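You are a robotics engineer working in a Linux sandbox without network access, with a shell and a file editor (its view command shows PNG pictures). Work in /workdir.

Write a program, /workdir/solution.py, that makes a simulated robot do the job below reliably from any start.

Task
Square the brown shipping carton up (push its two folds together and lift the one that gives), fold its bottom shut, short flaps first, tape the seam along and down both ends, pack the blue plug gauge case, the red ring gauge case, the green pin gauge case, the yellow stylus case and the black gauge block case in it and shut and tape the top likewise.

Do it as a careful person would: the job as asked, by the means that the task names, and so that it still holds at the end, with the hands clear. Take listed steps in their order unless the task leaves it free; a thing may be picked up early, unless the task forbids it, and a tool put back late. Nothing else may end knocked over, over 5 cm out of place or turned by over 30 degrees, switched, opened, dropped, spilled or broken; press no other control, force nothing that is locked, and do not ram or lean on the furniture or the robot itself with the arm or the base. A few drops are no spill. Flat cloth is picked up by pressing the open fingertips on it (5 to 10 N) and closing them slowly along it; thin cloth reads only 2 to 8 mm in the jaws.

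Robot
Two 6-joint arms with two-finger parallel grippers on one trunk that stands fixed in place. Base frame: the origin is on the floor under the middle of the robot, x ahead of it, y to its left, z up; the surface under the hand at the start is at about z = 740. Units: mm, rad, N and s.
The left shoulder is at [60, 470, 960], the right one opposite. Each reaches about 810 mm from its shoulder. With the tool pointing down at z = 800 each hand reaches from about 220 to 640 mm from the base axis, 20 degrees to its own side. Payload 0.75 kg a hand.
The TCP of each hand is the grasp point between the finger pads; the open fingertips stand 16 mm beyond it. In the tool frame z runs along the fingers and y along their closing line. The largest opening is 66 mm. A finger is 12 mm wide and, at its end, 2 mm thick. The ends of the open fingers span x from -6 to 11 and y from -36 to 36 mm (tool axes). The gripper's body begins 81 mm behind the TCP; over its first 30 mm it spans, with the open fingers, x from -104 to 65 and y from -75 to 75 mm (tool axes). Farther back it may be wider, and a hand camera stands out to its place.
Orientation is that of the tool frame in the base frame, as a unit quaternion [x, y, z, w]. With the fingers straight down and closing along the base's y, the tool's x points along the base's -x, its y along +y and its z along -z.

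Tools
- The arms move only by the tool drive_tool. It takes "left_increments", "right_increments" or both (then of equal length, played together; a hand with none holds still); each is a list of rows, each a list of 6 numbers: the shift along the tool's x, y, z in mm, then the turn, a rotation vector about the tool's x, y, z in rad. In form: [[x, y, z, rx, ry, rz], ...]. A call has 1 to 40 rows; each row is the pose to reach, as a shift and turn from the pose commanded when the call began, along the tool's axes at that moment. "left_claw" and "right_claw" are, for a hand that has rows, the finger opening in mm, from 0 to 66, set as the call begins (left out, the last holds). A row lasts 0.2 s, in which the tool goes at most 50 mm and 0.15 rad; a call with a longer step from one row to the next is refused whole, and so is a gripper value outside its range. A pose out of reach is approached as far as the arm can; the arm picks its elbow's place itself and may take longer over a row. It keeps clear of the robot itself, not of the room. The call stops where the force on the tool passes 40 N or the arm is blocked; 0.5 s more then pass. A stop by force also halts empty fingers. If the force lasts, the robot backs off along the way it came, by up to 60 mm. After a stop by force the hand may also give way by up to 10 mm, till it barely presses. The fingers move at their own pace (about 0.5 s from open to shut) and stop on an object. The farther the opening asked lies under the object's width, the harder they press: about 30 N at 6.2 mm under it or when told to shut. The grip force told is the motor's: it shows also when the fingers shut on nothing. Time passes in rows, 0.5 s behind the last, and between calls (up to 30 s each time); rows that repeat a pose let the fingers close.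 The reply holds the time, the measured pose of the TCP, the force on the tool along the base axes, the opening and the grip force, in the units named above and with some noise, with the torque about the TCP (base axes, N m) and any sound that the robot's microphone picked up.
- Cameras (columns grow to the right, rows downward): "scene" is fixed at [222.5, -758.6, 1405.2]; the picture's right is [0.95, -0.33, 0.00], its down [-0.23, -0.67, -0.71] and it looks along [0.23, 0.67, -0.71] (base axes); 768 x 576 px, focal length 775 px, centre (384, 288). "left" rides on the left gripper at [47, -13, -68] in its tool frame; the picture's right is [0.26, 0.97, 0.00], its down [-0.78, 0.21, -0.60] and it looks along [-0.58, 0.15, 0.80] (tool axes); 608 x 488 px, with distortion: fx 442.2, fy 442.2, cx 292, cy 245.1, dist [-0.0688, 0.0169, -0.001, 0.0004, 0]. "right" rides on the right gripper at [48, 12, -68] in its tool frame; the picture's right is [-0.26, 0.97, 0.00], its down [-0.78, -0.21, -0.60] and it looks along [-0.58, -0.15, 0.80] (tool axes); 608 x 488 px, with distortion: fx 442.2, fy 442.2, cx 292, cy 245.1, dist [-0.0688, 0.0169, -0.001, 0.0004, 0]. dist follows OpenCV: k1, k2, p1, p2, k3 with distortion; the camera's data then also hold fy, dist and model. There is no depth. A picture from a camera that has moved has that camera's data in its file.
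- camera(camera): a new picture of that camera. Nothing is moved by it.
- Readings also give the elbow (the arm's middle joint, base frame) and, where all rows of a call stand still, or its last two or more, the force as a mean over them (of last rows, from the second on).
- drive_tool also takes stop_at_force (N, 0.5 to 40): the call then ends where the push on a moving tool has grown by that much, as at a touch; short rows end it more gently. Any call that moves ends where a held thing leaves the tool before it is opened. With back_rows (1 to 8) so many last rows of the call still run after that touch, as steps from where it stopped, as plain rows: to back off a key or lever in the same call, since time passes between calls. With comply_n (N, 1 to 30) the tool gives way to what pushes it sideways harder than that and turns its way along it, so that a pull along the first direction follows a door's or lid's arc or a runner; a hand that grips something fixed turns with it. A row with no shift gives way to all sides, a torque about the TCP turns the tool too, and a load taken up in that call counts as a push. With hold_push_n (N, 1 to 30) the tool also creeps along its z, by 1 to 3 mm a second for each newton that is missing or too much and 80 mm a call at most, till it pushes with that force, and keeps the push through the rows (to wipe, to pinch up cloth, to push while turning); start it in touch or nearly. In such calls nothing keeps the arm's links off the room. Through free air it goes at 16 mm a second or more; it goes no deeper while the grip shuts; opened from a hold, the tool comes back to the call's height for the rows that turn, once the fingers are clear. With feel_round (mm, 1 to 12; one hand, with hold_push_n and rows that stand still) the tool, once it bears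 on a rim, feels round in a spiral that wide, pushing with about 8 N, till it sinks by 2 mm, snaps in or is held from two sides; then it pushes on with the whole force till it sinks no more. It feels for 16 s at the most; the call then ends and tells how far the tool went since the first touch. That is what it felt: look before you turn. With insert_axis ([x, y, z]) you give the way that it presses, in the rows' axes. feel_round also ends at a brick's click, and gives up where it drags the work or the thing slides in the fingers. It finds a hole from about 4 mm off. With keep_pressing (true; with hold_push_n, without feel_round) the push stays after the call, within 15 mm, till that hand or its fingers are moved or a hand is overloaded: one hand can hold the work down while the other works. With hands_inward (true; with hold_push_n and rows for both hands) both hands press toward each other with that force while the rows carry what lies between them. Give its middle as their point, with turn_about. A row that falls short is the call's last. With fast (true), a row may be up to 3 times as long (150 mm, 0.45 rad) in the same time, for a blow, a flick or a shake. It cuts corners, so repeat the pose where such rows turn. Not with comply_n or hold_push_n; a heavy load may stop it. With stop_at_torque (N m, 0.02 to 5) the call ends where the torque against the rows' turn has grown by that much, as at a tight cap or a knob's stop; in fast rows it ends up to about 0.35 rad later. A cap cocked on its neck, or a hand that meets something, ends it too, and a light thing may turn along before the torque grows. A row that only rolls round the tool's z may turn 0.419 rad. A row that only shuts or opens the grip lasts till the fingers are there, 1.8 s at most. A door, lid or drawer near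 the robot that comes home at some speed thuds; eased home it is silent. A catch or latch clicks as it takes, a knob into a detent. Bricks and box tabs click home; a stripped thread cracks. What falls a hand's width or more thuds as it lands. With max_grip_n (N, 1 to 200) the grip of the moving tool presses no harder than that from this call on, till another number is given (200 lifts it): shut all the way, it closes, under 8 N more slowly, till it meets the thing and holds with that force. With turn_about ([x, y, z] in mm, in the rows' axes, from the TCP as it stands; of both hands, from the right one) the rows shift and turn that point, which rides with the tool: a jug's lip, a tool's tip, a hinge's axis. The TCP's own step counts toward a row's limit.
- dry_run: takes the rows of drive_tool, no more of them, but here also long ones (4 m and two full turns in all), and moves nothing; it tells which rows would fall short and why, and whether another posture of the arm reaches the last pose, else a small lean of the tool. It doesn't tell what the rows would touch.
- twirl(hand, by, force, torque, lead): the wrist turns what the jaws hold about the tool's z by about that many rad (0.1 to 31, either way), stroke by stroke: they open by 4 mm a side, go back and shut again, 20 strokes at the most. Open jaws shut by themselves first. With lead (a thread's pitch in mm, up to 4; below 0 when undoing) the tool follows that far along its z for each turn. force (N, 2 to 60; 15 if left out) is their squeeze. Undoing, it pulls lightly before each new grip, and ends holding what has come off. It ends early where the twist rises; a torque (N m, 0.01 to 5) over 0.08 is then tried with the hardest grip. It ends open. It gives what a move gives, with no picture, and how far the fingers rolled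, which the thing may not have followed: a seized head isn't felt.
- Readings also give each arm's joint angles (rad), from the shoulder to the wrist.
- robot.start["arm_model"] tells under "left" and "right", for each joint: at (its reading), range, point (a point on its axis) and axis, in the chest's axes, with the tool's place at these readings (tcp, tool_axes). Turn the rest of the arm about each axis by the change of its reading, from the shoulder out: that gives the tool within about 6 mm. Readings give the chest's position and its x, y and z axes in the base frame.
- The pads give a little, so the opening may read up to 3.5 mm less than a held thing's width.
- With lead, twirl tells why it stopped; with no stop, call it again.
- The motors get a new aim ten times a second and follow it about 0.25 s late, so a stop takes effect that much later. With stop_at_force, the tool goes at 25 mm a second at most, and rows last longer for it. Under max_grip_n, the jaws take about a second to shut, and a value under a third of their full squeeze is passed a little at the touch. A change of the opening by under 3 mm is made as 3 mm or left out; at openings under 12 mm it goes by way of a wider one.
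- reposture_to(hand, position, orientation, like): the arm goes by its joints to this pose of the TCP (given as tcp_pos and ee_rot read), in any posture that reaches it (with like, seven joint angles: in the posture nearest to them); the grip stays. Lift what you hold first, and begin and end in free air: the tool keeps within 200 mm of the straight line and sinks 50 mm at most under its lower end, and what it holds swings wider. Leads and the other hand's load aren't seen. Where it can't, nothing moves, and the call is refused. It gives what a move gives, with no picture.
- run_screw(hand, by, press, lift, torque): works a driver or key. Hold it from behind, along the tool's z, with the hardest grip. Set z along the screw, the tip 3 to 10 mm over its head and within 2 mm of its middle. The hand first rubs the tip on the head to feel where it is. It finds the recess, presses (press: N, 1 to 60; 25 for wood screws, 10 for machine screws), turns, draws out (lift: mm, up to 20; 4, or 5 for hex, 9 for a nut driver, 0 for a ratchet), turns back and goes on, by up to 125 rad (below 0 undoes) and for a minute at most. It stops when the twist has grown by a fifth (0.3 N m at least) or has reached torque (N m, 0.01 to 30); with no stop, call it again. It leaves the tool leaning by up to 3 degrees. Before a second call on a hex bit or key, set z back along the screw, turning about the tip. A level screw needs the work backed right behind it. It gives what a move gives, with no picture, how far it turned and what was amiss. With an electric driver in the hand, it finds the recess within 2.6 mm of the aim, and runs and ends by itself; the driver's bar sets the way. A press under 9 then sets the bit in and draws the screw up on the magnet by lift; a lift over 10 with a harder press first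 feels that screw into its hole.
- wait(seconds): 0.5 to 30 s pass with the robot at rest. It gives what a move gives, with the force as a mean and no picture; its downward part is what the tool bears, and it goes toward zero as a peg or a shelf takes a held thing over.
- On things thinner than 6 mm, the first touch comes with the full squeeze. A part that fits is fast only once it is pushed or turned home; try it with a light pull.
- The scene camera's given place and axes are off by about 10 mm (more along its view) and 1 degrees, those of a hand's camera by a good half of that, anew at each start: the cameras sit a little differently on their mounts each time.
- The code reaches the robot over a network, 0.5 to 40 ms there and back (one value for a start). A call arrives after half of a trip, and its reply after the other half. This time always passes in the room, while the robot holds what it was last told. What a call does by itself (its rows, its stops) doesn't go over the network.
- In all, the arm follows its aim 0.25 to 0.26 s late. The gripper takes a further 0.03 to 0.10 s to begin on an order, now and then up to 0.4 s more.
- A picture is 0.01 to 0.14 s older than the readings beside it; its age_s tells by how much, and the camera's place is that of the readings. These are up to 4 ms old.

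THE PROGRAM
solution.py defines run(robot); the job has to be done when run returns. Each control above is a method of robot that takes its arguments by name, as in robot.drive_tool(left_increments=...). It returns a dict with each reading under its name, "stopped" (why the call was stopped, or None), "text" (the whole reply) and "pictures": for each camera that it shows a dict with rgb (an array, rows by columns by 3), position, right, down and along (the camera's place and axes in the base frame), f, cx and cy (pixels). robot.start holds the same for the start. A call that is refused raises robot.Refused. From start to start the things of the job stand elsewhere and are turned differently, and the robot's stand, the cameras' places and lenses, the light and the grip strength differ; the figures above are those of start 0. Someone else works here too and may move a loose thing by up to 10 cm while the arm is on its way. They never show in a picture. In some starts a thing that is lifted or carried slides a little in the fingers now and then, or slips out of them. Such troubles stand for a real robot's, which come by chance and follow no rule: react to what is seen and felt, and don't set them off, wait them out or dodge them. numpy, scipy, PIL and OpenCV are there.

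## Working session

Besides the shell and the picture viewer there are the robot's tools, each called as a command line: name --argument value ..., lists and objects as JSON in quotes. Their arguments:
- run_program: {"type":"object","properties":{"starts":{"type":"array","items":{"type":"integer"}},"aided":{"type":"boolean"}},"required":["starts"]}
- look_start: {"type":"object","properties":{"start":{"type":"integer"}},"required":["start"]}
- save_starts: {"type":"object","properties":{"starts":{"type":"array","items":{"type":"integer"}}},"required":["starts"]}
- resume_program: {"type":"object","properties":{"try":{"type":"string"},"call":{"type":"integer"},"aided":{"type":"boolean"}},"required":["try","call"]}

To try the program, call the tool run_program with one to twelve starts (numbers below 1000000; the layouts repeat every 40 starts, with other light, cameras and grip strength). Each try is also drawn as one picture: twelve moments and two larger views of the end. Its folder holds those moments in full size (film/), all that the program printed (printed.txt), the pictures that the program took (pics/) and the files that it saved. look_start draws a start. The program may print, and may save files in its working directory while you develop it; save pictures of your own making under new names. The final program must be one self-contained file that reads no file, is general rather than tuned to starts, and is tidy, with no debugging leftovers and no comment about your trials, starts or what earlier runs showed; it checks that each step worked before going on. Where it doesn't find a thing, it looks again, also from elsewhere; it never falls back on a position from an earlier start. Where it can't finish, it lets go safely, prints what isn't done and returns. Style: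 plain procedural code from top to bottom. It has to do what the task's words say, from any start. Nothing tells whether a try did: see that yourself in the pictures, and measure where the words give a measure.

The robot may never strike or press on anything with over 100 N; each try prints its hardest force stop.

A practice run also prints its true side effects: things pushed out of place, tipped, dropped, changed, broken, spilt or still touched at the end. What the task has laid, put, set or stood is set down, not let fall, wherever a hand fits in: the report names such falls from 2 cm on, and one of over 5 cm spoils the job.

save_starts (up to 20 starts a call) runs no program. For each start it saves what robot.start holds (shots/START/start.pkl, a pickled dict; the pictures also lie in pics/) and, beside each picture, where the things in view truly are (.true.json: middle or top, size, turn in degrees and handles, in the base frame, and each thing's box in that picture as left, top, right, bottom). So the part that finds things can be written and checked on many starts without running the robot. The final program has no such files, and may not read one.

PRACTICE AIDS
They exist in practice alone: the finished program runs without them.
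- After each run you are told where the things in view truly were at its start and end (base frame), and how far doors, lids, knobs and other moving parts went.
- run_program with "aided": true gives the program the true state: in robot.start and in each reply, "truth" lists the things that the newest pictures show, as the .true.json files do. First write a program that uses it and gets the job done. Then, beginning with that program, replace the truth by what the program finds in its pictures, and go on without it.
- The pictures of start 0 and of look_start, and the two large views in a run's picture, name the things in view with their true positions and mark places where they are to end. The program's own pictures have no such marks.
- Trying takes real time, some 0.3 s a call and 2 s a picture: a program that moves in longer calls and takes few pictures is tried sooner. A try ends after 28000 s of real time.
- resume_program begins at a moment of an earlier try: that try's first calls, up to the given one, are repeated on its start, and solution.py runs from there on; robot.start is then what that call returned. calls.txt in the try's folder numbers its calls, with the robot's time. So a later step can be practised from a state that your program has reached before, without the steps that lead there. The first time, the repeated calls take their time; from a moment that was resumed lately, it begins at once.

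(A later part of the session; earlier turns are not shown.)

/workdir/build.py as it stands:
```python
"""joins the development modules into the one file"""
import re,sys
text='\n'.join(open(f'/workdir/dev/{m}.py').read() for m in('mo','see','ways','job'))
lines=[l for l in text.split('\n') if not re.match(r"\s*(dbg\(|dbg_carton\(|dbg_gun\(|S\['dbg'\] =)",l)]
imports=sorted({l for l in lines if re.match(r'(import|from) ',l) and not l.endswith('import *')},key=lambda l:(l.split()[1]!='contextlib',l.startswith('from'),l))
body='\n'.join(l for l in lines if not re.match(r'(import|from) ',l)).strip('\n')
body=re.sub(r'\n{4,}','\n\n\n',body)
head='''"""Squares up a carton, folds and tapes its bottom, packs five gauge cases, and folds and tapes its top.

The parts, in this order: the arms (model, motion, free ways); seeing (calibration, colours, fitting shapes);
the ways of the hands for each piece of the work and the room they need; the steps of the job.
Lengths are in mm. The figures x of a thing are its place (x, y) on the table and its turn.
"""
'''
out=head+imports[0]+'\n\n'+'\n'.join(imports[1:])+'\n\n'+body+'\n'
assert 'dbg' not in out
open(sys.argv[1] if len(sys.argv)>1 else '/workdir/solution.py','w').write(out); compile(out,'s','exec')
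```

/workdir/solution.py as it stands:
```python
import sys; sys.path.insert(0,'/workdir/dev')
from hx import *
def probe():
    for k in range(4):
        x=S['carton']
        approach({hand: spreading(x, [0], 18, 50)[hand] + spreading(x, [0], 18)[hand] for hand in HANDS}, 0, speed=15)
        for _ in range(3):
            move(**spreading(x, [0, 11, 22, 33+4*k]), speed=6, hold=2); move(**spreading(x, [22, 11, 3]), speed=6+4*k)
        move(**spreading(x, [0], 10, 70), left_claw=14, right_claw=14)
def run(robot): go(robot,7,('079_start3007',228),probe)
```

```bash
cd /workdir; cat dev/job.py | head -430
```

```text
from contextlib import suppress
from ways import *

SURVEY = dict(
    left=[[0.35, 0.69, 0.98, 0.8, 1.66, 0.04], [1.1, 0.25, 1.19, -0.12, 2.04, 0.49], [1.44, 0.6, 0.72, -0.91, 1.5, -2.25],
          [1.33, -0.04, 1.96, -1.12, 0.54, -1.79], [1.17, -0.68, 2.44, -0.67, 1.08, -1.02], [0.17, 0.15, 1.26, 0.65, 2.0, 0.51],
          [0.15, 0.2, 1.23, 0.78, 1.63, 1.15], [0.31, 0.08, 1.61, 0.51, 1.16, 2.48], [-0.45, -0.98, 2.71, 1.25, 1.34, 1.1]],
    right=[[0.4, 0.09, 1.61, 0.08, 1.06, -2.13], [0.79, -0.21, 1.59, -0.27, 1.96, -0.93], [1.53, 0.69, 1.09, -1.16, 1.61, -1.51],
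           [1.3, -0.43, 2.8, -2.13, 0.66, -0.73], [0.94, -0.94, 2.33, -0.4, 1.19, 2.71], [0.35, -0.01, 1.38, 0.59, 1.97, 0.4],
           [0.71, 0.58, 0.98, 0.09, 1.72, 2.26], [-0.3, -0.32, 1.77, 0.38, 1.8, 0.53], [-0.79, -0.08, 1.55, 0.67, 1.77, 1.46],
           [-1.2, -0.33, 2.62, 0.98, 1.5, 0.4], [-0.82, 0.1, 1.58, 0.51, 1.96, -0.17]])


def park(*hands):
    for hand in hands:
        if length(S[hand]['q'], SURVEY[hand][-1]) > 1:
            travel(hand, fk(hand, SURVEY[hand][-1]))


def approach(ways, opening, **options):
    """Takes each hand to the first pose of its way, then all of them together along the rest."""
    for hand, way in ways.items():
        travel(hand, way[0], opening)
    move(**{hand: way[1:] for hand, way in ways.items()}, **options)


def viewpoint(hand, subject, target, distance, height, others, rolls=range(0, 360, 40)):
    """A free pose nearby from which a hand's camera sees a thing from about this height (degrees), and not from the side of the others."""
    mind_other(hand)
    place, axes = S[hand]['lens']
    options = []
    for around in range(0, 360, 24):
        for up in (height - 12, height, height + 12):
            back = rot(Z, rad(around)) @ [cos(up), 0, sin(up)]
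            alike = sum(max(back @ unit(eye - target) - 0.6, 0) for eye in others)
            hidden = max(25 - distances(target + np.outer(range(50, distance, 12), back), ('table', 'tray', subject)).min(), 0)
            for roll in rolls:
                R = frame(-back, np.cross(back, Z)) @ rot(Z, rad(roll)) @ rot([-1, -0.5, 0], 0.11) @ axes.T
                pose = target + distance * back - R @ place, R
                options.append((length(S[hand]['q'], ik(hand, *pose)) / 60 + abs(up - height) / 4 + 60 * alike + 2 * hidden, pose))
    pose = choose(options, lambda pose: (freedom(hand, *pose), pose[0][0] - 110, gaps(hand, ik(hand, *pose), 66).min() - 20), 20)
    check(pose, f'the {hand} hand finds no place to look from')
    return pose


def look(hands, subject, target, distance, height, views=()):
    """Adds to these views a new one by each of these hands."""
    eyes = [v['eye'] for v in views]
    for hand in hands:
        p, R = viewpoint(hand, subject, target, distance, height, eyes)
        travel(hand, (p, R), 66, hold=1)
        eyes.append(p + R @ S[hand]['lens'][0])
    return list(views) + [snap(hand) for hand in hands]


def locate(hands=HANDS):
    """Looks where the carton is, what it rests on and how its walls and flaps stand."""
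    (rests, known), views = S['guesses'][0], []
    middle = np.r_[known[:2], TABLE + 20 + 60 * np.sin(known[3]) + 50 * (rests == 'flaps')]
    for _ in range(3):
        for _ in range(2 // len(hands)):
            views = look(hands, 'carton', middle, 420, 50 if rests == 'side' else 42, views)
        fits = []
        for shift in [0 * X] + [rot(Z, a) @ X * 75 for a in range(6)]:
            for age, (S['rests on'], guess) in enumerate(S['guesses']):
                shut = guess[4:] > 1.5
                spread = np.r_[40, 40, 0.25, 0.01 if shut.any() or S['rests on'] == 'bottom' else 0.5 if S['rests on'] == 'side' else 0.1,
                               np.where(shut, 0.003, 0.1)]
                fits += [(*fit(views, 'brown', carton_shape, guess + np.r_[shift, np.zeros(5)], spread, reach)[::-1], S['rests on'], age)
                         for reach in (6, 25)]
            agrees, x, S['rests on'], _ = max(fits, key=lambda f: f[0] + 0.08 * (f[3] == 0 and f[2] == rests != 'side'))
            dbg_carton(x, agrees)
            if agrees > 0.78 - 0.03 * len(views) - 0.015 * S['tries']:
                S['guesses'] = []
                note_carton(on_seam(views, x) if x[4] > 1.5 and S['rests on'] != 'side' else x)
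                return S['carton']
    S['rests on'] = rests
    raise Trouble('the carton is not to be seen')


def round_carton(last):
    """Places at which to look for a lost thing, from its last place on, each with the hand that looks there."""
    carton = S['carton']
    spots = [S['tray'][:2], *(carton[:2] + [[0, 0], [0, 150], [0, -150], [115, 0], [-115, 0], [0, -330]] @ sides(carton)[:, :2])]
    return [(spot, ['left' if spot[1] > carton[1] + 60 else 'right']) for spot in [last] + sorted(spots, key=lambda spot: np.linalg.norm(spot - last))]


def locate_gun():
    """Looks where the gun lies, and fetches it if it is not ready to hand. If someone has moved it, its new place is its own."""
    for _ in range(5):
        views, centre, x = [], S['gun place'][:2] - 50 * sides(S['gun place'])[0][:2], None
        while x is None and len(views) < 2 and 'lost' not in S:
            views = look(['right'], 'gun', np.r_[centre, TABLE + 40], 330 + 90 * len(views), 70, views)
            x = find(views, 'gun', gun_shape, TABLE + 50, centre - 220, centre + 220, range(-45, 46, 5))
            dbg('gun', x if x is None else np.r_[x[:2] - (rot(Z, x[2]) @ [35, 9, 0])[:2], np.degrees(x[2])], np.array(S['dbg']) * 100, truly('red tape'))
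        if x is not None:
            if S['gun seen'] and np.linalg.norm(x - S['gun place']) > 35:
                S['gun home'] = x
            S['gun seen'] = True
            note_gun(x)
            dbg('gun room', min(room(gun_lifting(x, [0, 60]), 54, ('table', 'gun', 'clutter'))))
            if min(room(gun_lifting(x, [0, 60]), 54, ('table', 'gun', 'clutter'))) > -15:
                return x
        fetch_gun(*seek_gun())
    raise Trouble('the tape gun does not come to lie ready')


def seek_gun():
    """Origin and axes of the gun, wherever it has fallen."""
    for spot, hands in round_carton(S.get('lost', S['things']['gun'][0][0][:2] if 'gun' in S['things'] else S['gun place'][:2])):
        points = grid(spot - 350, spot + 350, 4, TABLE + 45)
        red = points[overview(look(hands, 'gun', np.r_[spot, TABLE + 45], 460, 72), 'gun', points) > 0.5]
        red = red[np.linalg.norm(red[:, :2] - S['cases']['red'][:2], axis=1) > 70]
        if len(red) < 25:
            continue
        nearest = red[np.linalg.norm(red[:, :2] - spot, axis=1).argmin()]
        target, views, last = red[np.linalg.norm(red - nearest, axis=1) < 200].mean(axis=0), [], np.zeros(12)
        for _ in range(7):
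            views = look(hands, 'gun', target, 400, 60, views)
            origin, axes, agrees = find_fallen_gun(views, target)
            dbg_gun(origin, axes, agrees)
            if agrees < 0.5:
                continue
            target, found = origin + axes @ [-50, -15, 0], np.r_[origin, 60 * axes.ravel()]
            wrap_gun(origin, axes)
            if len(views) > 3 and np.linalg.norm(found - last) < 20:
                S.pop('lost', None)
                return origin, axes
            last = found
    raise Trouble('the tape gun is not to be seen')


def survey():
    """look over the table"""
    S['things'].update(table=[(np.array([500, 0, TABLE]), np.eye(3), np.array([900, 1500, 100]))],
                       leaflet=[(np.array([608, -170, 884]), rot(Y, rad(37)), np.array([5, 600, 180]))])
    for hand in HANDS:
        restart(hand)
    park(*HANDS)
    views = []
    for hand in HANDS:
        for q in SURVEY[hand]:
            travel(hand, fk(hand, q + np.random.default_rng(len(views) + S['tries']).uniform(-0.08, 0.08, 6) * bool(S['tries'])), 66, hold=1)
            views.append(snap(hand))
        learn_camera(hand, views)
    calibrate(views)
    for hand in HANDS:
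        restart(hand)
    points = grid((60, -600), (600, 300), 3, TABLE)
    S['edge'] = np.percentile(points[np.argmax(overview(views, 'white', points) > 0.6, axis=0), 0, 0], 25)
    S['rests on'] = 'side'
    flat = find(views, 'brown', flat_shape, TABLE + 8, (0, -700), (800, 300), range(-60, 61, 5))
    dbg('edge', S['edge'], 'flat', flat, np.array(S['dbg']) * 100)
    check(flat is not None, 'the flat carton is not to be seen')
    gun = find(views, 'gun', gun_shape, TABLE + 50, (0, -900), (800, flat[1]), range(-180, 180, 6))
    dbg('gun', gun, np.array(S['dbg']) * 100)
    check(gun is not None, 'the tape gun is not to be seen')
    points = grid((S['edge'], flat[1]), (800, 500), 3, TABLE + 12)
    tray = search(overview(views, 'grey', points), points, tray_shape, rad(range(-90, 90, 3)))[0]
    note_tray(fit(views, 'grey', tray_shape, tray, np.array([15, 15, 0.2]))[0])
    S.update({'gun home': gun, 'gun seen': True, 'taped': False, 'gun': (26, 248, 0), 'guesses': [], 'cases': {}, 'lies': {c: lyings(c)[0] for c in CASES}})
    for colour, (tint, size) in S['lies'].items():
        x = find(views, tint, case_shape(tint, size), TABLE + 4 + size[2], tray - 260, tray + 260)
        dbg(colour, x, np.array(S['dbg']) * 100, truly(colour))
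        check(x is not None, f'the {colour} case is not to be seen')
        note_case(colour, x)
    note_room((min(S['edge'] + 360, flat[0] - 80 * np.sin(flat[2]) + 165), flat[1] + 55), gun[1] - 150)
    note_carton(np.r_[flat, rad(2), np.zeros(4)])
    note_gun(gun)


def grip_gun(back):
    """Takes the lying gun by its handle, so many mm behind the roll."""
    x = locate_gun()
    above, near, grip = gun_lifting(x, [60, 25, 0], back)['right']
    travel('right', above, 66, hold=1)
    seen, agrees = fit([snap('right')], 'gun', gun_shape, x, np.array([15, 15, 0.15]), slack=6)
    dbg('again', seen - x, agrees)
    check(agrees > 0.5 and np.linalg.norm(seen - x) < 8, 'the tape gun has been moved')
    S['gun seen'] = False
    move(right=[near, grip], speed=10, right_claw=54)
    settle('right')
    move(right=[grip], right_claw=0, hold=4)
    check(17 < width('right') < 28, 'the handle is not between the fingers')
    return x


def release_gun(x):
    carry('right')
    p, R = goal('right')
    move(right=[(p, R)], right_claw=50, hold=3)
    move(right=[(p - 50 * R[:, 2], R), (p - 50 * R[:, 2] + 40 * Z, R)])
    note_gun(x)


def draw_gun(to):
    """Draws the lying gun to another place by its handle."""
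    for _ in range(3):
        grip_gun(90)
        move(**gun_lifting(to, [1], 90), speed=8, turn=0.04, hold=1)
        release_gun(to)
        off = locate_gun() - to
        if np.linalg.norm(off[:2]) < 12 and abs(off[2]) < 0.15:
            return
    raise Trouble('the tape gun does not slide')


def gun_rest():
    """A place beside the gun's own, clear of the work, and the lean with which the hand can lay the gun down there."""
    places = [(abs(x[0] - S['gun home'][0]) / 10 + (30 - follow) / 6, (x, follow))
              for x in S['gun home'] - 45 * Y + np.outer(range(-75, 76, 15), X) for follow in (30, 24, 18, 12)]
    place = choose(places, lambda place: room(gun_laying(*place), 22, ('carton', 'table', 'gun', 'clutter')), 10, 3 * S['tries'])
    check(place, 'there is no room to lay the tape gun down')
    dbg('lay', place[0][:2] - S['gun home'][:2], place[1], min(room(gun_laying(*place), 22, ('carton', 'table', 'gun', 'clutter'))))
    return place


def gun_aside():
    """draw the tape gun aside"""
    draw_gun(gun_rest()[0])


def gun_back():
    """put the tape gun back"""
    def rooms(x):
        yield from room(gun_lifting(x, [0, 90], 90), 50, ('table', 'gun', 'clutter'))
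        yield distances(gun_shape(x)[-1][::4], ('table', 'gun', 'stand', 'clutter')).min() - 25

    x = locate_gun()
    to = choose([(np.hypot(dx, dy) / 6, S['gun home'] + [dx, dy, 0]) for dx in (-15, 0, 15) for dy in range(0, -41, -10)], rooms, 8, 4 * S['tries'])
    check(to is not None, 'there is no room for the tape gun in its place')
    if np.linalg.norm((x - to)[:2]) > 12 or abs(x[2] - to[2]) > 0.15:
        draw_gun(to)


def stroke(hand, x, to, spots):
    """Of these spots on the flat carton, and of the leans of a hand, the way that leaves most room for sliding it; or None."""
    pairs = [[np.r_[y[:2], TABLE + 9] + spot @ sides(y) for y in (x, to)] for spot in spots]
    inward = (SHOULDER[hand] - pairs[0][0]) * [1, 1, 0]
    options = [(tilt / 3 + abs(turn) / 90 + 2 * i, sliding(*pair, lean(inward, tilt, rot(Z, rad(turn)) @ inward))) for i, pair in enumerate(pairs)
               for tilt in (0, 7, 14, 22, 30, 38) for turn in (-90, 90, 0, -45, 45, -135, 135) if tilt < 15 or abs(turn) == 90]
    return choose(options, lambda way: room({hand: way}, 0))


def slide(**ways):
    """Presses the shut fingertips down on the flat carton and draws it along."""
    check(all(ways.values()), 'there is no room for sliding')
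    approach({hand: way[:2] for hand, way in ways.items()}, 0, speed=15)
    for part, speed in ((slice(2, 3), 5), (slice(3, 4), 8), (slice(4, 6), 15)):
        move(**{hand: way[part] for hand, way in ways.items()}, speed=speed, hold=1)


def lay_out():
    """Slides the flat carton to where both hands have room at its folds. Returns its figures and the lean of the left hand."""
    for slack in range(0, 16, 3):
        x = locate()
        options = [(np.hypot(dx, dy) / 40 + 6 * bool(dx or dy or turn) + back / 8 + turn / 4, (x + np.r_[dx, dy, rad(turn), np.zeros(5)], back))
                   for dx in range(-150, 61, 15) for dy in range(-80, 61, 10) for turn in (0, 12, 24) for back in (0, 8, 16)]
        plan = choose(options, lambda option: flat_rooms(x, *option), 10, slack)
        if x[3] > 0.5:
            return x, plan[1] if plan else 0
        if not plan:
            continue
        to = plan[0]
        dbg('plan', ints(to[:2] - x[:2]), np.degrees(to[2] - x[2]), plan[1], round(min(flat_rooms(x, *plan))))
        if np.all(to == x):
            return plan
        left = to[2] != x[2] and stroke('left', x, to, [(-100, 165), (-50, 170), (0, 175)])
        if left:
            slide(left=left, right=stroke('right', x, to, [(40, -120)]))
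        else:
            to = to if to[2] == x[2] else np.r_[min(to[0], x[0] - 30), x[1:]]
            slide(right=stroke('right', x, to, [(0, 0)]))
        note_carton(to)
    raise Trouble('the carton does not come to lie where there is room to square it')


def square():
    """square the carton up"""
    x, back = lay_out()
    first, u = max(np.degrees(x[3]), 2), sides(x)[1]
    if first > 76:
        return
    above, down = (squaring(x, back, [first], 10, up) for up in (45, 0))
    for hand, opening in zip(HANDS, (0, 66)):
        travel(hand, above[hand][0], opening)
    move(**down, speed=10, hold=1)
    for angle in (25, 55, 90):
        note_carton(np.r_[x[:2] + 80 * (cos(first) - cos(angle)) * u[:2], x[2], rad(angle), x[4:]])
    move(**squaring(x, back, [first]), speed=4, hold=2)
    stages = [first] + [angle for angle in (22, 45, 65, 76) if angle >= first]
    for a, b in zip(stages, stages[1:]):
        move(**squaring(x, back, np.linspace(a, b, 6)), speed=7)
        check(np.linalg.norm(miss('right')) < 20, 'the folds do not give')
    p, R = goal('left')
    move(left=[(p + 12 * u + 3 * Z, R), (p + 25 * u + 50 * Z, R), (p + 110 * u + 200 * Z, R)], speed=12, left_claw=14)
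    move(right=squaring(x, back, range(78, 139, 6))['right'], speed=10)
    call('wait', seconds=25)
    move(right=squaring(x, back, range(135, 74, -10), off=0.1)['right'], speed=12)
    p, R = goal('right')
    move(right=[(p - 20 * u + 60 * Z, R)])
    check(abs(np.degrees(locate()[3]) - 90) < 9, 'the carton is not square')


def best_place(rooms, *arguments):
    """The place and turn for the carton, near the middle between the arms, that leaves most room."""
    options = [(np.hypot(dx, dy) / 30 + abs(turn) / 4, np.array([385 + dx, dy - 165, rad(turn)]))
               for dx in range(-45, 76, 15) for dy in range(-90, 91, 15) for turn in (-8, 0, 8)]
    place = choose(options, lambda x: rooms(x, *arguments), 12, 3 * S['tries'])
    check(place is not None, 'there is no room for the carton')
    dbg('place', np.r_[place[:2], np.degrees(place[2])], min(rooms(place, *arguments)))
    return place


def stand_up():
    """stand the carton up"""
    if S['rests on'] == 'flaps':
        return
    x, best = S['carton'], best_place(closing_rooms, HEIGHTS['flaps'])
    clear = np.r_[max(x[0], 350 + 115 * abs(np.sin(x[2]))), x[1:3]]
    # Dragged far to the right by a long flap, the carton would fold up again; the rest of the way it is drawn by a short one.
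    to = choose([(max(x[1] - y - 40, 0) / 5 + abs(y - best[1]) / 50, np.r_[best[0], y, best[2]]) for y in np.linspace(best[1], x[1], 9)],
                lambda to: [*standing_rooms(to, 84), *room(tipping(clear, to, [30, 60, 90]))], 8, 20)
    check(to is not None, 'there is no room to stand the carton up')
    dbg('stand at', to[:2], clear[0] - x[0])
    approach(dict(right=tipping(x, to, [0], 80)['right'] + tipping(x, to, [0])['right']), 60, speed=15)
    move(right=[goal('right')], right_claw=0, hold=4)
    note_carton(np.r_[to, np.pi / 2, np.zeros(4)], 'flaps')
    move(**tipping(clear, to, range(0, 91, 5)), speed=10, turn=0.07)
    move(right=[goal('right')], right_claw=30, hold=3)
    move(**tipping(x, to, [90], 80))
    locate()
    check(S['rests on'] == 'flaps', 'the carton does not stand')


def miss(hand):
    """How far a hand's tip is from where it is meant to be."""
    (p, R), (g, G) = pose(hand), goal(hand)
    return p - g + (R - G) @ S[hand]['tip']


def fold_short():
    x, height = S['carton'], HEIGHTS[S['rests on']]
    approach(short_folding(x, height, [-5, 0], off=22), 66)
    note_carton(np.r_[x[:3], rad(88), x[4], np.pi / 2, x[6], np.pi / 2])
    move(**short_folding(x, height, [*range(0, 150, 12), 154]), speed=10)
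    check(all(np.linalg.norm(miss(hand)) < 18 + 4 * S['tries'] for hand in HANDS), 'a short flap does not go down')
    call('wait', seconds=25)
    move(**short_folding(x, height, [130, 110, 85, 60]), speed=12)
    move(**short_folding(x, height, [15], radius=115))
    check(min(locate()[[5, 7]]) > 1.5 - 0.03 * S['tries'], 'the short flaps do not stay down')


def fold_long():
    x, height = S['carton'], HEIGHTS[S['rests on']]
    first = min(np.degrees(x[[4, 6]].min()), 0)
    approach(long_folding(x, height, [first - 5, first], off=22), 0)
    for near, far in ((0, 50), (50, 0), (54, 54)):
        note_carton(np.r_[x[:4], rad([near, 90, far, 90])])
    move(**long_folding(x, height, np.linspace(first, 91, 12), press=6), speed=10, hold=1)
    check(all(miss(hand)[2] < 12 for hand in HANDS), 'a long flap does not go down')
    call('wait', seconds=20)
    move(**long_folding(x, height, [80, 60, 40]), speed=10)
    move(**long_folding(x, height, [20], radius=110, off=20))
    check(min(locate()[[4, 6]]) > rad(38), 'the long flaps do not stay down')


def fold():
    """fold the flaps in"""
    if max(locate()[4:]) < 1:
        bring_back()
    if max(S['carton'][[4, 6]]) < rad(38):
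        fold_short()
    fold_long()


def carry_gun(swing, length, side):
    S['gun'], axes = (swing, length, side), held_axes(swing, 0)
    carry('right', PIVOT + axes @ [length, -33, side], (4, PIVOT + axes @ [112, 12, 0]),
          [[*(PIVOT + axes @ [along, left, 0]), r] for along, left, r in ((60, 0, 25), (147, 26, 62), (225, -20, 45))], lay_gun)


def beside(turn=0, slant=5):
    """The pose in which the gun waits to the right of the carton, away from the table's edge."""
    place = top_of(S['carton']) - 270 * sides(S['carton'])[1] - 15 * Z
    return gun_pose(np.maximum(place, [min(S['edge'] + 220, 450), -1000, 0]), rot(Z, rad(turn)) @ -Y, slant, 0)


def measure_gun():
    """Looks with the left hand at how the gun hangs in the right."""
    p, R, _ = beside(70)
    middle = p + R @ PIVOT - 110 * Z
    for height in (20, 38, 10):
        shunned = [middle + rot(Z, rad(a)) @ X for a in (10, 125, 135, 210, 290)]
        travel('left', viewpoint('left', 'gun', middle, 380, height, shunned, range(140, 221, 20)), 66)
        p, R = goal('left')
        views, back = [], p + R @ S['left']['lens'][0] - middle
        for turn in np.clip(np.degrees(np.arctan2(back[1], back[0])), 55, 76) + [-38, 38]:
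            move(right=[beside(turn)], speed=15, turn=0.07, hold=2)
            view, (p, R) = snap('left'), pose('right')
            views.append(dict(view, eye=(view['eye'] - p) @ R, axes=R.T @ view['axes']))
        x, agrees = max((fit(views, 'scarlet', held_shape, np.array([swing, 248, -2, 0, 0.]), np.array([10, 10, 2, 5, 4])) for swing in (10, 26, 42)),
                        key=lambda f: f[1])
        dbg('held', x, agrees, back, true_gun())
        if agrees > 0.55:
            return x[0], max(x[1], 243), x[2]
    raise Trouble('the tape gun is not to be seen in the hand')


def take_gun():
    x = grip_gun(132)
    S['things'].pop('gun', None)
    carry('right', load=(2, PIVOT), undo=lay_gun)
    move(**gun_lifting(x, [30, 60, 120, 180, 290]), speed=8)


def hang_gun(tilt):
    """Tilts the hand till the gun hangs at the right angle to it."""
    for _ in range(4):
        carry_gun(tilt, 248, 0)
        move(right=[beside()], speed=15, turn=0.05, hold=2)
        carry_gun(26, 248, 0)
        carry_gun(*measure_gun())
        swing = S['gun'][0]
        if 21 < swing < 32:
            return
        tilt = max(tilt, 50) + 26 - swing if swing < 26 else min(tilt, swing - 30) - 4
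    raise Trouble('the tape gun does not hang right')
```

```bash
cd /workdir; cat dev/job.py | tail -n +431
```

```text
def listen(way, speed):
    S['heard'] = ''
    move(**way, speed=speed, turn=0.05)
    return S['heard']


def strip(whole):
    """Lays a strip of tape from the left end, or from the middle, along the seam and down the right end."""
    x, height = locate(hands=['left']), HEIGHTS[S['rests on']]
    approach(holding(x, height, whole, [30, 12, 0] if whole else [70, 40, 0]), 0 if whole else 66, speed=8, hold=2)
    check(miss('left')[2] < 10, 'the flaps do not shut')
    start, seam, end, cut, away = taping(x, height, whole)
    note_carton(np.r_[x[:4], rad([90] * 4)])
    move(right=away['right'][-1:] + start['right'], speed=15, turn=0.05)
    on_top, on_end, at_cut = listen(seam, 6), listen(end, 5), listen(cut, 15)
    move(right=away['right'] + [beside()], speed=15, turn=0.05)
    move(**holding(x, height, whole, [50]), speed=10)
    dbg('heard', on_top, '|', on_end, '|', at_cut)
    check(on_top.count('rip') > (8 if whole else 2) and 'rip' in on_end and 'snap' not in on_top, 'the tape does not stick all along')
    check('snap' in on_end + at_cut, 'the tape is not cut')


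def lay_gun(on_edge=False):
    travel('right', beside(), speed=15, turn=0.05)
    x, follow = gun_rest()
    way = gun_laying(x, follow)['right']
    move(right=way[:2], speed=15, turn=0.05)
    carry('right', load=(2, PIVOT), undo=lambda: release_gun(x))
    move(right=way[2:-2] + gun_toppling(x) if on_edge else way[2:], speed=10, turn=0.06)
    release_gun(x)


def best_fetch(origin, axes):
    """Of the ways to take the gun by its handle, across its narrow sides or across its broad ones, one that leaves room; or None."""
    def rooms(grip):
        way = gun_fetching(origin, axes, *grip)
        yield from room(dict(right=way), 48, ('gun',))
        yield 100 * (0.9 - np.abs(np.diff([ik('right', *pose[:2]) for pose in way], axis=0)).max())

    luck = np.random.default_rng(S['tries'])
    return choose([(side / 15 + abs(skew) / 4 + (back - 132) / 10 + 4 * (1 + (rot(line, rad(swing)) @ axes[:, 0])[2]) + luck.uniform(0, S['tries']),
                    (side + skew, swing, back))
                   for side in (0, 90) for skew in (0, -12, 12, -24, 24) for line in [rot(axes[:, 0], rad(side + skew)) @ axes[:, 1]]
                   for swing in range(-105, 106, 15) for back in (132, 155) if abs(line[2]) < 0.9], rooms, 12)


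def fetch_gun(origin, axes):
    """Takes up the gun, however it lies, and lays it down ready; or draws it to where there is more room."""
    S['gun seen'], grip = False, best_fetch(origin, axes)
    dbg('fetch', grip)
    park('left')
    if not grip:
        x = np.r_[(origin - axes @ [35, 9, 0])[:2], np.arctan2(axes[1, 0], axes[0, 0])]
        top = origin + Z * (53 * np.hypot(*axes[2, :2]) + 29 * abs(axes[2, 2]))
        shift = nudge('gun', x, (150, 55), top, lambda shift: 10 if best_fetch(origin + shift, axes) else shift @ unit(S['gun home'] - 150 * X - x) / 16)
        wrap_gun(origin + shift, axes)
        S['lost'] = (origin + shift)[:2]
        return
    way, length = gun_fetching(origin, axes, *grip), grip[2] + 116
    approach(dict(right=way[:2]), 48, speed=10)
    settle('right')
    move(right=[goal('right')], right_claw=0, hold=4)
    check(17 < width('right') < 38, 'the handle is not between the fingers')
    S['things'].pop('gun')
    carry_gun(np.degrees(np.arcsin(np.clip(axes[:, 0] @ way[-1][1][:, 0], -0.6, 0.6))), length, 0)
    move(right=way[2:], speed=8, turn=0.06)
    travel('right', beside(), speed=15, turn=0.05)
    for tilt in (-20, 63):
        carry_gun(tilt, length, 0)
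        move(right=[beside()], speed=15, turn=0.05, hold=2)
    carry_gun(25, length, 0)
    lay_gun(on_edge=width('right') > 26)


def tape_up():
    """tape the seam"""
    if not S['tries'] or not S['taped']:
        S['taped'] = False
        take_gun()
        hang_gun(59)
        if min(S['carton'][[4, 6]]) < 1.5 or S['tries'] > 2:
            strip(False)
            hang_gun(26)
        strip(True)
        S['taped'] = True
        lay_gun()
    if S['rests on'] == 'flaps':
        locate_gun()
    x = locate()
    u = sides(x)[1]
    for hand, o in zip(HANDS, (u, -u)):
        shunned = [dict(eye=top_of(x) + 400 * rot(Z, a) @ o + 250 * Z) for a in (1.4, 2.4, -2.4, -1.4)]
        tint = tape_tint(look([hand], 'carton', top_of(x) + 60 * o, 330, 42, shunned)[-1], x, o)
        dbg('tint', 100 * tint)
        S['taped'] = tint > 0.05
        check(S['taped'], f'there is no tape down the {hand} end')


def quarter_turn(second):
    """Gives the carton the first or the second quarter turn; it rolls about a point 39.4 mm from its middle toward the open flaps."""
    x, to = S['carton'], best_place(upright_rooms if second else lying_rooms)
    x = x + np.r_[39.4 * second * sides(x)[0], np.zeros(5)]
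    approach(rolling(x, to, second, [0, 0], off=14), 40)
    move(**rolling(x, to, second, [0], off=2), speed=6)
    move(**rolling(x, to, second, [0], squeeze=8), speed=6, hold=2)
    if second:
        note_carton(np.r_[to, x[3], np.zeros(4)], 'bottom')
    else:
        note_carton(np.r_[to - 39.4 * sides(to)[0], x[3:]], 'side')
    move(**rolling(x, to, second, range(0, 91, 15), 10, 8), speed=15)
    move(**rolling(x, to, second, [90], -1, 8), speed=6)
    move(**rolling(x, to, second, [90], off=14), speed=8)
    move(**rolling(x, to, second, [90], 70, off=20))
    locate()


def turn_over():
    """turn the carton over"""
    if S['rests on'] == 'flaps':
        quarter_turn(False)
    if S['rests on'] == 'side':
        quarter_turn(True)
    check(S['rests on'] == 'bottom', 'the carton does not stand on its bottom')


def spread():
    """bend the long top flaps outward"""
    x = S['carton']
    approach({hand: spreading(x, [0], 18, 50)[hand] + spreading(x, [0], 18)[hand] for hand in HANDS}, 0, speed=15)
    move(**spreading(x, [0, 11, 22, 33]), speed=6, hold=8)
    move(**spreading(x, [22, 11, 3]), speed=6)
    move(**spreading(x, [0], 10, 70), left_claw=14, right_claw=14)
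    note_carton(np.r_[x[:4], rad([-14, 0, -14, 0])])
    locate()


def drag(to):
    """Draws the open carton to another place by its right flap."""
    x = S['carton']
    approach(dict(right=dragging(x, [80, 0])), 45, speed=15)
    move(right=[goal('right')], right_claw=0, hold=4)
    move(right=dragging(to, [0]), speed=8, turn=0.04, hold=1)
    move(right=[goal('right')], right_claw=30, hold=3)
    move(right=dragging(to, [80]))
    note_carton(np.r_[to[:3], x[3:]])
    locate()


def make_room(first):
    """draw the carton aside"""
    x = S['carton']

    def rooms(to):
        yield from standing_rooms(to, 84)
        for colour in CASES:
            yield from room(packing(to, colour, 1 - 2 * (colour == 'green'), [0, 200]), 40)
        wrap_carton(to)
        yield max(fetching_room(first, S['cases'][first]), 0)

    to = choose([(2 * bool(dx or dy) + np.hypot(2 * dx, dy) / 50, x + np.r_[dx, dy, np.zeros(6)]) for dx in (0, 30, 60, -30) for dy in range(0, -181, -30)],
                rooms, 8, 3 * S['tries'])
    wrap_carton(x)
    check(to is not None, 'there is no room for packing')
    dbg('aside', (to - x)[:2])
    if np.any(to != x):
        drag(to)
    return np.any(to != x)


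def bring_back():
    """Draws the open carton to where both hands have room to shut it."""
    height = HEIGHTS[S['rests on']]
    to = best_place(closing_rooms, height)
    for _ in range(3):
        if np.linalg.norm((S['carton'][:3] - to) * [1, 1, 150]) < 20 and min(closing_rooms(S['carton'], height)) > min(8, *closing_rooms(to, height)) - 8:
            return
        drag(to)


def spot_case(colour, tint, view):
    """Where a picture seems to show a case, or None; and whether that is inside the carton."""
    points, carton = grid((S['edge'], S['gun place'][1]), (750, 600), 2.5, TABLE + 25), S['carton']
    free = distances(points.reshape(-1, 3), ('table', 'tray', 'carton', colour)).min(axis=1).reshape(points.shape[:2]) > 10
    for size in (size for other, size in lyings(colour) if other == tint):
        x, score = search(overview([view], tint, points) * free, points, case_shape(tint, size), rad(range(-90, 90, 15)))
        inside = np.all(np.abs(sides(carton)[:, :2] @ (x[:2] - carton[:2])) < [80, 115])
        dbg('spot', tint, x, score, inside, truly(colour))
        if score > 0.3 + 0.25 * inside * (tint == 'black'):
            return x, inside
    return None, False


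def measure_case(hands, colour, guess):
    """Looks from nearby whether a case is at about this place, and notes how it lies."""
    target = np.r_[guess[:2], TABLE + 20]
    views = look(hands, colour, target, 280, 60, look(hands, colour, target, 280, 60))
    fits = [(*fit(views, lies[0], case_shape(*lies, floor(guess)), guess + [0, 0, turn], np.array([20, 20, 0.4]), slack=4), lies)
            for lies in lyings(colour) for turn in rad([0, 45, 90, 135])]
    agrees, x, lies = max(((agrees + 0.1 * (lies == lyings(colour)[0]), x, lies) for x, agrees, lies in fits), key=lambda f: f[0])
    dbg('case', x * [1, 1, 57.3], agrees, lies, truly(colour))
    if agrees > 0.68:
        S['lies'][colour] = lies
        note_case(colour, x)
    return agrees > 0.68


def locate_case(colour):
    """Looks for a case where it was last, then all round the carton, and makes out how it lies. Tells whether it is outside the carton."""
    spots, wide = round_carton(S.pop('lost', S['cases'][colour][:2])), {}
    for tint in dict(lyings(colour)):
        for i, (spot, hands) in enumerate(spots):
            wide[i] = wide.get(i) or look(hands, colour, np.r_[spot, TABLE + 30], 380, 75)
            guess, inside = spot_case(colour, tint, *wide[i])
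            if inside:
                S['things'].pop(colour, None)
                return False
            if guess is not None and measure_case(hands, colour, guess):
                return True
    raise Trouble(f'the {colour} case is not to be seen')


def grip_rooms(hand, colour, x, turn, pitch):
    return room({hand: gripping(colour, x, turn, pitch, [0, 50])}, 66, ('table', colour))


def best_grip(hand, colour, x):
    """The turn and lean in which a hand has most room at a case, or None."""
    long, wide, _ = size_of(colour)
    turns = (0, 180, 90, 270) if long == wide or hand == 'left' and long < 55 else (0, 180)
    pitches = range(-40, 41, 10) if hand == 'left' else range(-20, 21, 10)
    return choose([(abs(pitch) / 5 + abs(skew) / 3 + turn % 180 / 45, (turn + skew, pitch)) for turn in turns for pitch in pitches
                   for skew in (0, -10, 10, -20, 20)], lambda grip: grip_rooms(hand, colour, x, *grip), 10)


def handover_rooms(colour, plan):
    grip, x, pitch = plan
    foot = outline(x, *size_of(colour)[:2] / 2)
    yield foot[:, 0].min() - S['edge'] - 5
    yield distances(foot, ('table', colour)).min()
    yield from grip_rooms('left', colour, x, 90 * round(grip[0] / 90), pitch)
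    yield max(min(10, *grip_rooms('right', colour, x, turn, pitch)) - pitch / 8 for turn in (0, 180) for pitch in (0, 20))


def handover(colour, place):
    """How the left hand takes a case, and where and in which lean it sets it down for the right one; or None."""
    grip, wall = best_grip('left', colour, place), S['carton'][1] + 119
    return grip and choose([(np.hypot(x - 330, y - 100) / 60 + abs(more) / 8, (grip, np.array([x, wall + y, rad(yaw)]), grip[1] + more))
                            for x in range(260, 441, 10) for y in range(70, 171, 20) for yaw in range(0, 360, 30) for more in (0, -15, 15)],
                           lambda plan: handover_rooms(colour, plan), 8, 2 + S['tries'])


def fetching_room(colour, place):
    """The room that there is for getting a case from this place into the right hand."""
    if best_grip('right', colour, place):
        return 10
    plan = handover(colour, place)
    return min(handover_rooms(colour, plan)) if plan else -1


def take_case(hand, colour, grip):
    x, (tint, size) = S['cases'][colour], S['lies'][colour]
    park(HANDS[hand == 'left'])
    travel(hand, gripping(colour, x, *grip, [50])[0], 66, hold=1)
    seen, agrees = fit([snap(hand)], tint, case_shape(tint, size, floor(x)), x, np.array([15, 15, 0.25]), slack=7)
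    dbg('again', colour, (seen - x) * [1, 1, 57], agrees, truly(colour))
    check(agrees > 0.55 and np.linalg.norm(seen - x) < 12, f'the {colour} case has been moved')
    move(**{hand: gripping(colour, seen, *grip, [25, 0])}, speed=8)
    settle(hand)
    move(**{hand: [goal(hand)], hand + '_claw': 0}, hold=4)
    check(-7 < width(hand) - size[1 - round(grip[0] / 90) % 2] < 12, f'the {colour} case is not between the fingers')
    S['things'].pop(colour, None)
    carry(hand, load=(1.5, PIVOT), held=[[size[0] * a, 0, grip_height(colour) - 3, 30] for a in (-0.25, 0.25)],
          undo=lambda: put_case(hand, gripping(colour, seen, *grip, [70, 60, 12, 0]), 66))
    move(**{hand: gripping(colour, seen, *grip, [70])}, speed=12)


def put_case(hand, way, opening):
    held = width(hand)
    travel(hand, way[0], speed=30, turn=0.12)
    move(**{hand: way[1:-1]}, speed=14)
    move(**{hand: way[-1:]}, speed=5, hold=1)
    check(width(hand) > held - 8, 'the case has slipped out of the fingers')
    check(miss(hand)[2] < 18 + 4 * S['tries'], 'the case does not go down')
    carry(hand)
    move(**{hand: [goal(hand)], hand + '_claw': opening}, hold=4)
    move(**{hand: way[-2:0:-1]}, speed=16, hold=1)


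def relay(colour, grip, x, pitch):
    """Has the left hand set a case down where the right one can take it."""
    dbg('relay', colour, grip, x * [1, 1, 57.3], pitch, min(handover_rooms(colour, (grip, x, pitch))))
    take_case('left', colour, grip)
    put_case('left', gripping(colour, x, 90 * round(grip[0] / 90), pitch, [70, 60, 12, -2]), 66)
    note_case(colour, x)


def nudge(name, x, half, top, worth):
    """Draws a thing by its top to where a hand has room to take it, and returns the shift; worth rates a shift."""
    def way(hand, shift):
        options = [(tilt / 8, sliding(top, top + shift, lean(toward, tilt, rot(Z, rad(turn)) @ toward))) for tilt in (0, 15, 30, 42, 52)
                   for toward in (shift, (SHOULDER[hand] - top) * [1, 1, 0]) for turn in (-90, 90, 0, 180)]
        return choose(options, lambda way: room({hand: way[1:4]}, 0, ('table', 'clutter', name)), 8)

    def rooms(option):
        hand, shift = option
        foot = outline(x + shift, *half)
        yield max(foot[:, 0].min() - S['edge'] - 10, shift[0] / 4)
        yield distances(foot, ('table', 'tray', 'stand', 'clutter', name)).min() / 5
        yield from sliding_rooms(x, x + shift, *half, ('table', name))
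        yield 10 if way(hand, shift) else -1
        yield worth(shift)

    plan = choose([(far / 30, (hand, rot(Z, a) @ X * far)) for hand in HANDS for far in (25, 50, 80, 120) for a in rad(range(0, 360, 30))], rooms, 10)
    check(plan, 'no hand has room to draw it aside')
    dbg('nudge', *plan)
    park(HANDS[plan[0] == 'left'])
    slide(**{plan[0]: way(*plan)})
    return plan[1]


def nudge_case(colour):
    x, size = S['cases'][colour], size_of(colour)
    note_case(colour, x + nudge(colour, x, size[:2] / 2, np.r_[x[:2], floor(x) + size[2] + 2],
                                lambda shift: max(3 * fetching_room(colour, x + shift), 0 if best_grip('left', colour, x + shift) else -1)))
    check(locate_case(colour), f'the {colour} case is not where it was drawn to')


def clear_middle():
    """Pushes the first case on to the far wall by opening the fingers beside it."""
    way = parting(S['carton'], goal('right')[1], [200, 70, 20, 0])
    approach(dict(right=way), 0, speed=14)
    move(right=way[-1:], right_claw=58, hold=4)
    move(right=way[::-1], speed=14, right_claw=48)
    locate()


def pack(colour):
    """pack the {} case"""
    if S['tries'] and not locate_case(colour):
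        return
    for _ in range(4):
        grip = best_grip('right', colour, S['cases'][colour])
        if grip:
            break
        plan = handover(colour, S['cases'][colour])
        if plan:
            relay(colour, *plan)
        elif not make_room(colour):
            nudge_case(colour)
    check(grip, f'the right hand has no room at the {colour} case')
    way = choose([(-facing * berth(colour)[1], packing(S['carton'], colour, facing, [200, 70, 20, 0])) for facing in (1, -1)],
                 lambda way: room(way, 40, ('carton', 'table')), 20, 3 * S['tries'])
    check(way, 'the right hand has no room over the carton')
    take_case('right', colour, grip)
    put_case('right', way['right'], min(width('right') + (12 if colour == 'yellow' else 19), 66))
    view = snap('right')
    move(right=way['right'][:1], speed=16)
    share = overview([view], 'plain' if colour == 'black' else colour, packed_top(S['carton'], colour)).mean()
    dbg('packed', colour, share)
    check(share > 0.4, f'the {colour} case is not in the carton')
    if colour == 'blue':
        clear_middle()


def finish():
    """take the hands clear"""
    park(*HANDS)


def draw_back(hand):
    """Takes a hand away from what it touches; fingers that carry nothing are opened a little first."""
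    restart(hand)
    if S[hand]['undo'] and width(hand) < 15:
        S['lost'] = pose(hand)[0][:2]
    if not S[hand]['undo'] or width(hand) < 15:
        carry(hand)
        move(**{hand: [goal(hand)], hand + '_claw': min(max(width(hand), 0) + 12, 66)}, hold=2)
    mind_other(hand)
    (p, R), first = goal(hand), np.minimum(gaps(hand, S[hand]['q'], width(hand)), 10)
    ways = [(-(back + up) / 10, [(p - back * R[:, 2], R), (p - back * R[:, 2] + up * Z, R)])
            for back in (0, 25, 50) for up in (0, 40, 80, 150) if back or up]

    def rooms(way):
        return [min(10 * (margin(hand, *pose) + 3), (gaps(hand, ik(hand, *pose), width(hand)) - first).min() + 10) for pose in way]

    move(**{hand: choose(ways, rooms, 5) or first.min() < 10 and choose(ways, rooms, 5, 20) or [(p, R)]}, speed=12)


def set_down(hand):
    if S[hand]['undo']:
        S[hand]['undo']()


def recover():
    """After a step went wrong: frees the hands, sets down what they hold, and looks how the carton is."""
    for action in (draw_back, set_down, draw_back, park):
        for hand in HANDS[::-1]:
            with suppress(Exception):
                action(hand)
    if 'carton' in S:
        with suppress(Exception):
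            locate()


def attempt(step, *arguments):
    for S['tries'] in range(7):
        try:
            if len(S.get('guesses', [])) > 1 and step != finish:
                locate()
            step(*arguments)
            return True
        except Exception as trouble:
            print(f'Trouble while trying to {step.__doc__.format(*arguments)}: {trouble}')
            recover()
    return False


STEPS = [(survey,), (gun_aside,), (square,), (stand_up,), (fold,), (tape_up,), (turn_over,), (spread,), (make_room, 'blue'),
         *[(pack, colour) for colour in CASES], (fold,), (tape_up,), (gun_back,)]


def run(robot):
    begin(robot)
    steps = list(STEPS)
    while steps and attempt(*steps[0]):
        steps.pop(0)
    if not attempt(finish):
        steps.append((finish,))
    print('Not done: ' + '; '.join(step.__doc__.format(*arguments) for step, *arguments in steps) if steps else 'The carton is packed and taped.')
```

```bash
cd /workdir; python3 build.py; wc -l solution.py; grep -n "dbg\|truly\|true_gun\|TODO" solution.py; cp solution.py old/solution_082.py; rm -rf old/dev_082; cp -r dev old/dev_082; python3 -m pyflakes solution.py 2>/dev/null | head; tail -n +21 tmp/mock_a.txt | cut -c1-120
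```

```text
1950 solution.py
20 ok T1042 cpu25 | gun room 20; gun room 24; plan [-90 -10] 0 0 9; plan [0 0] 0 0 9; stand at [385 -180] 6; gun room 24
```

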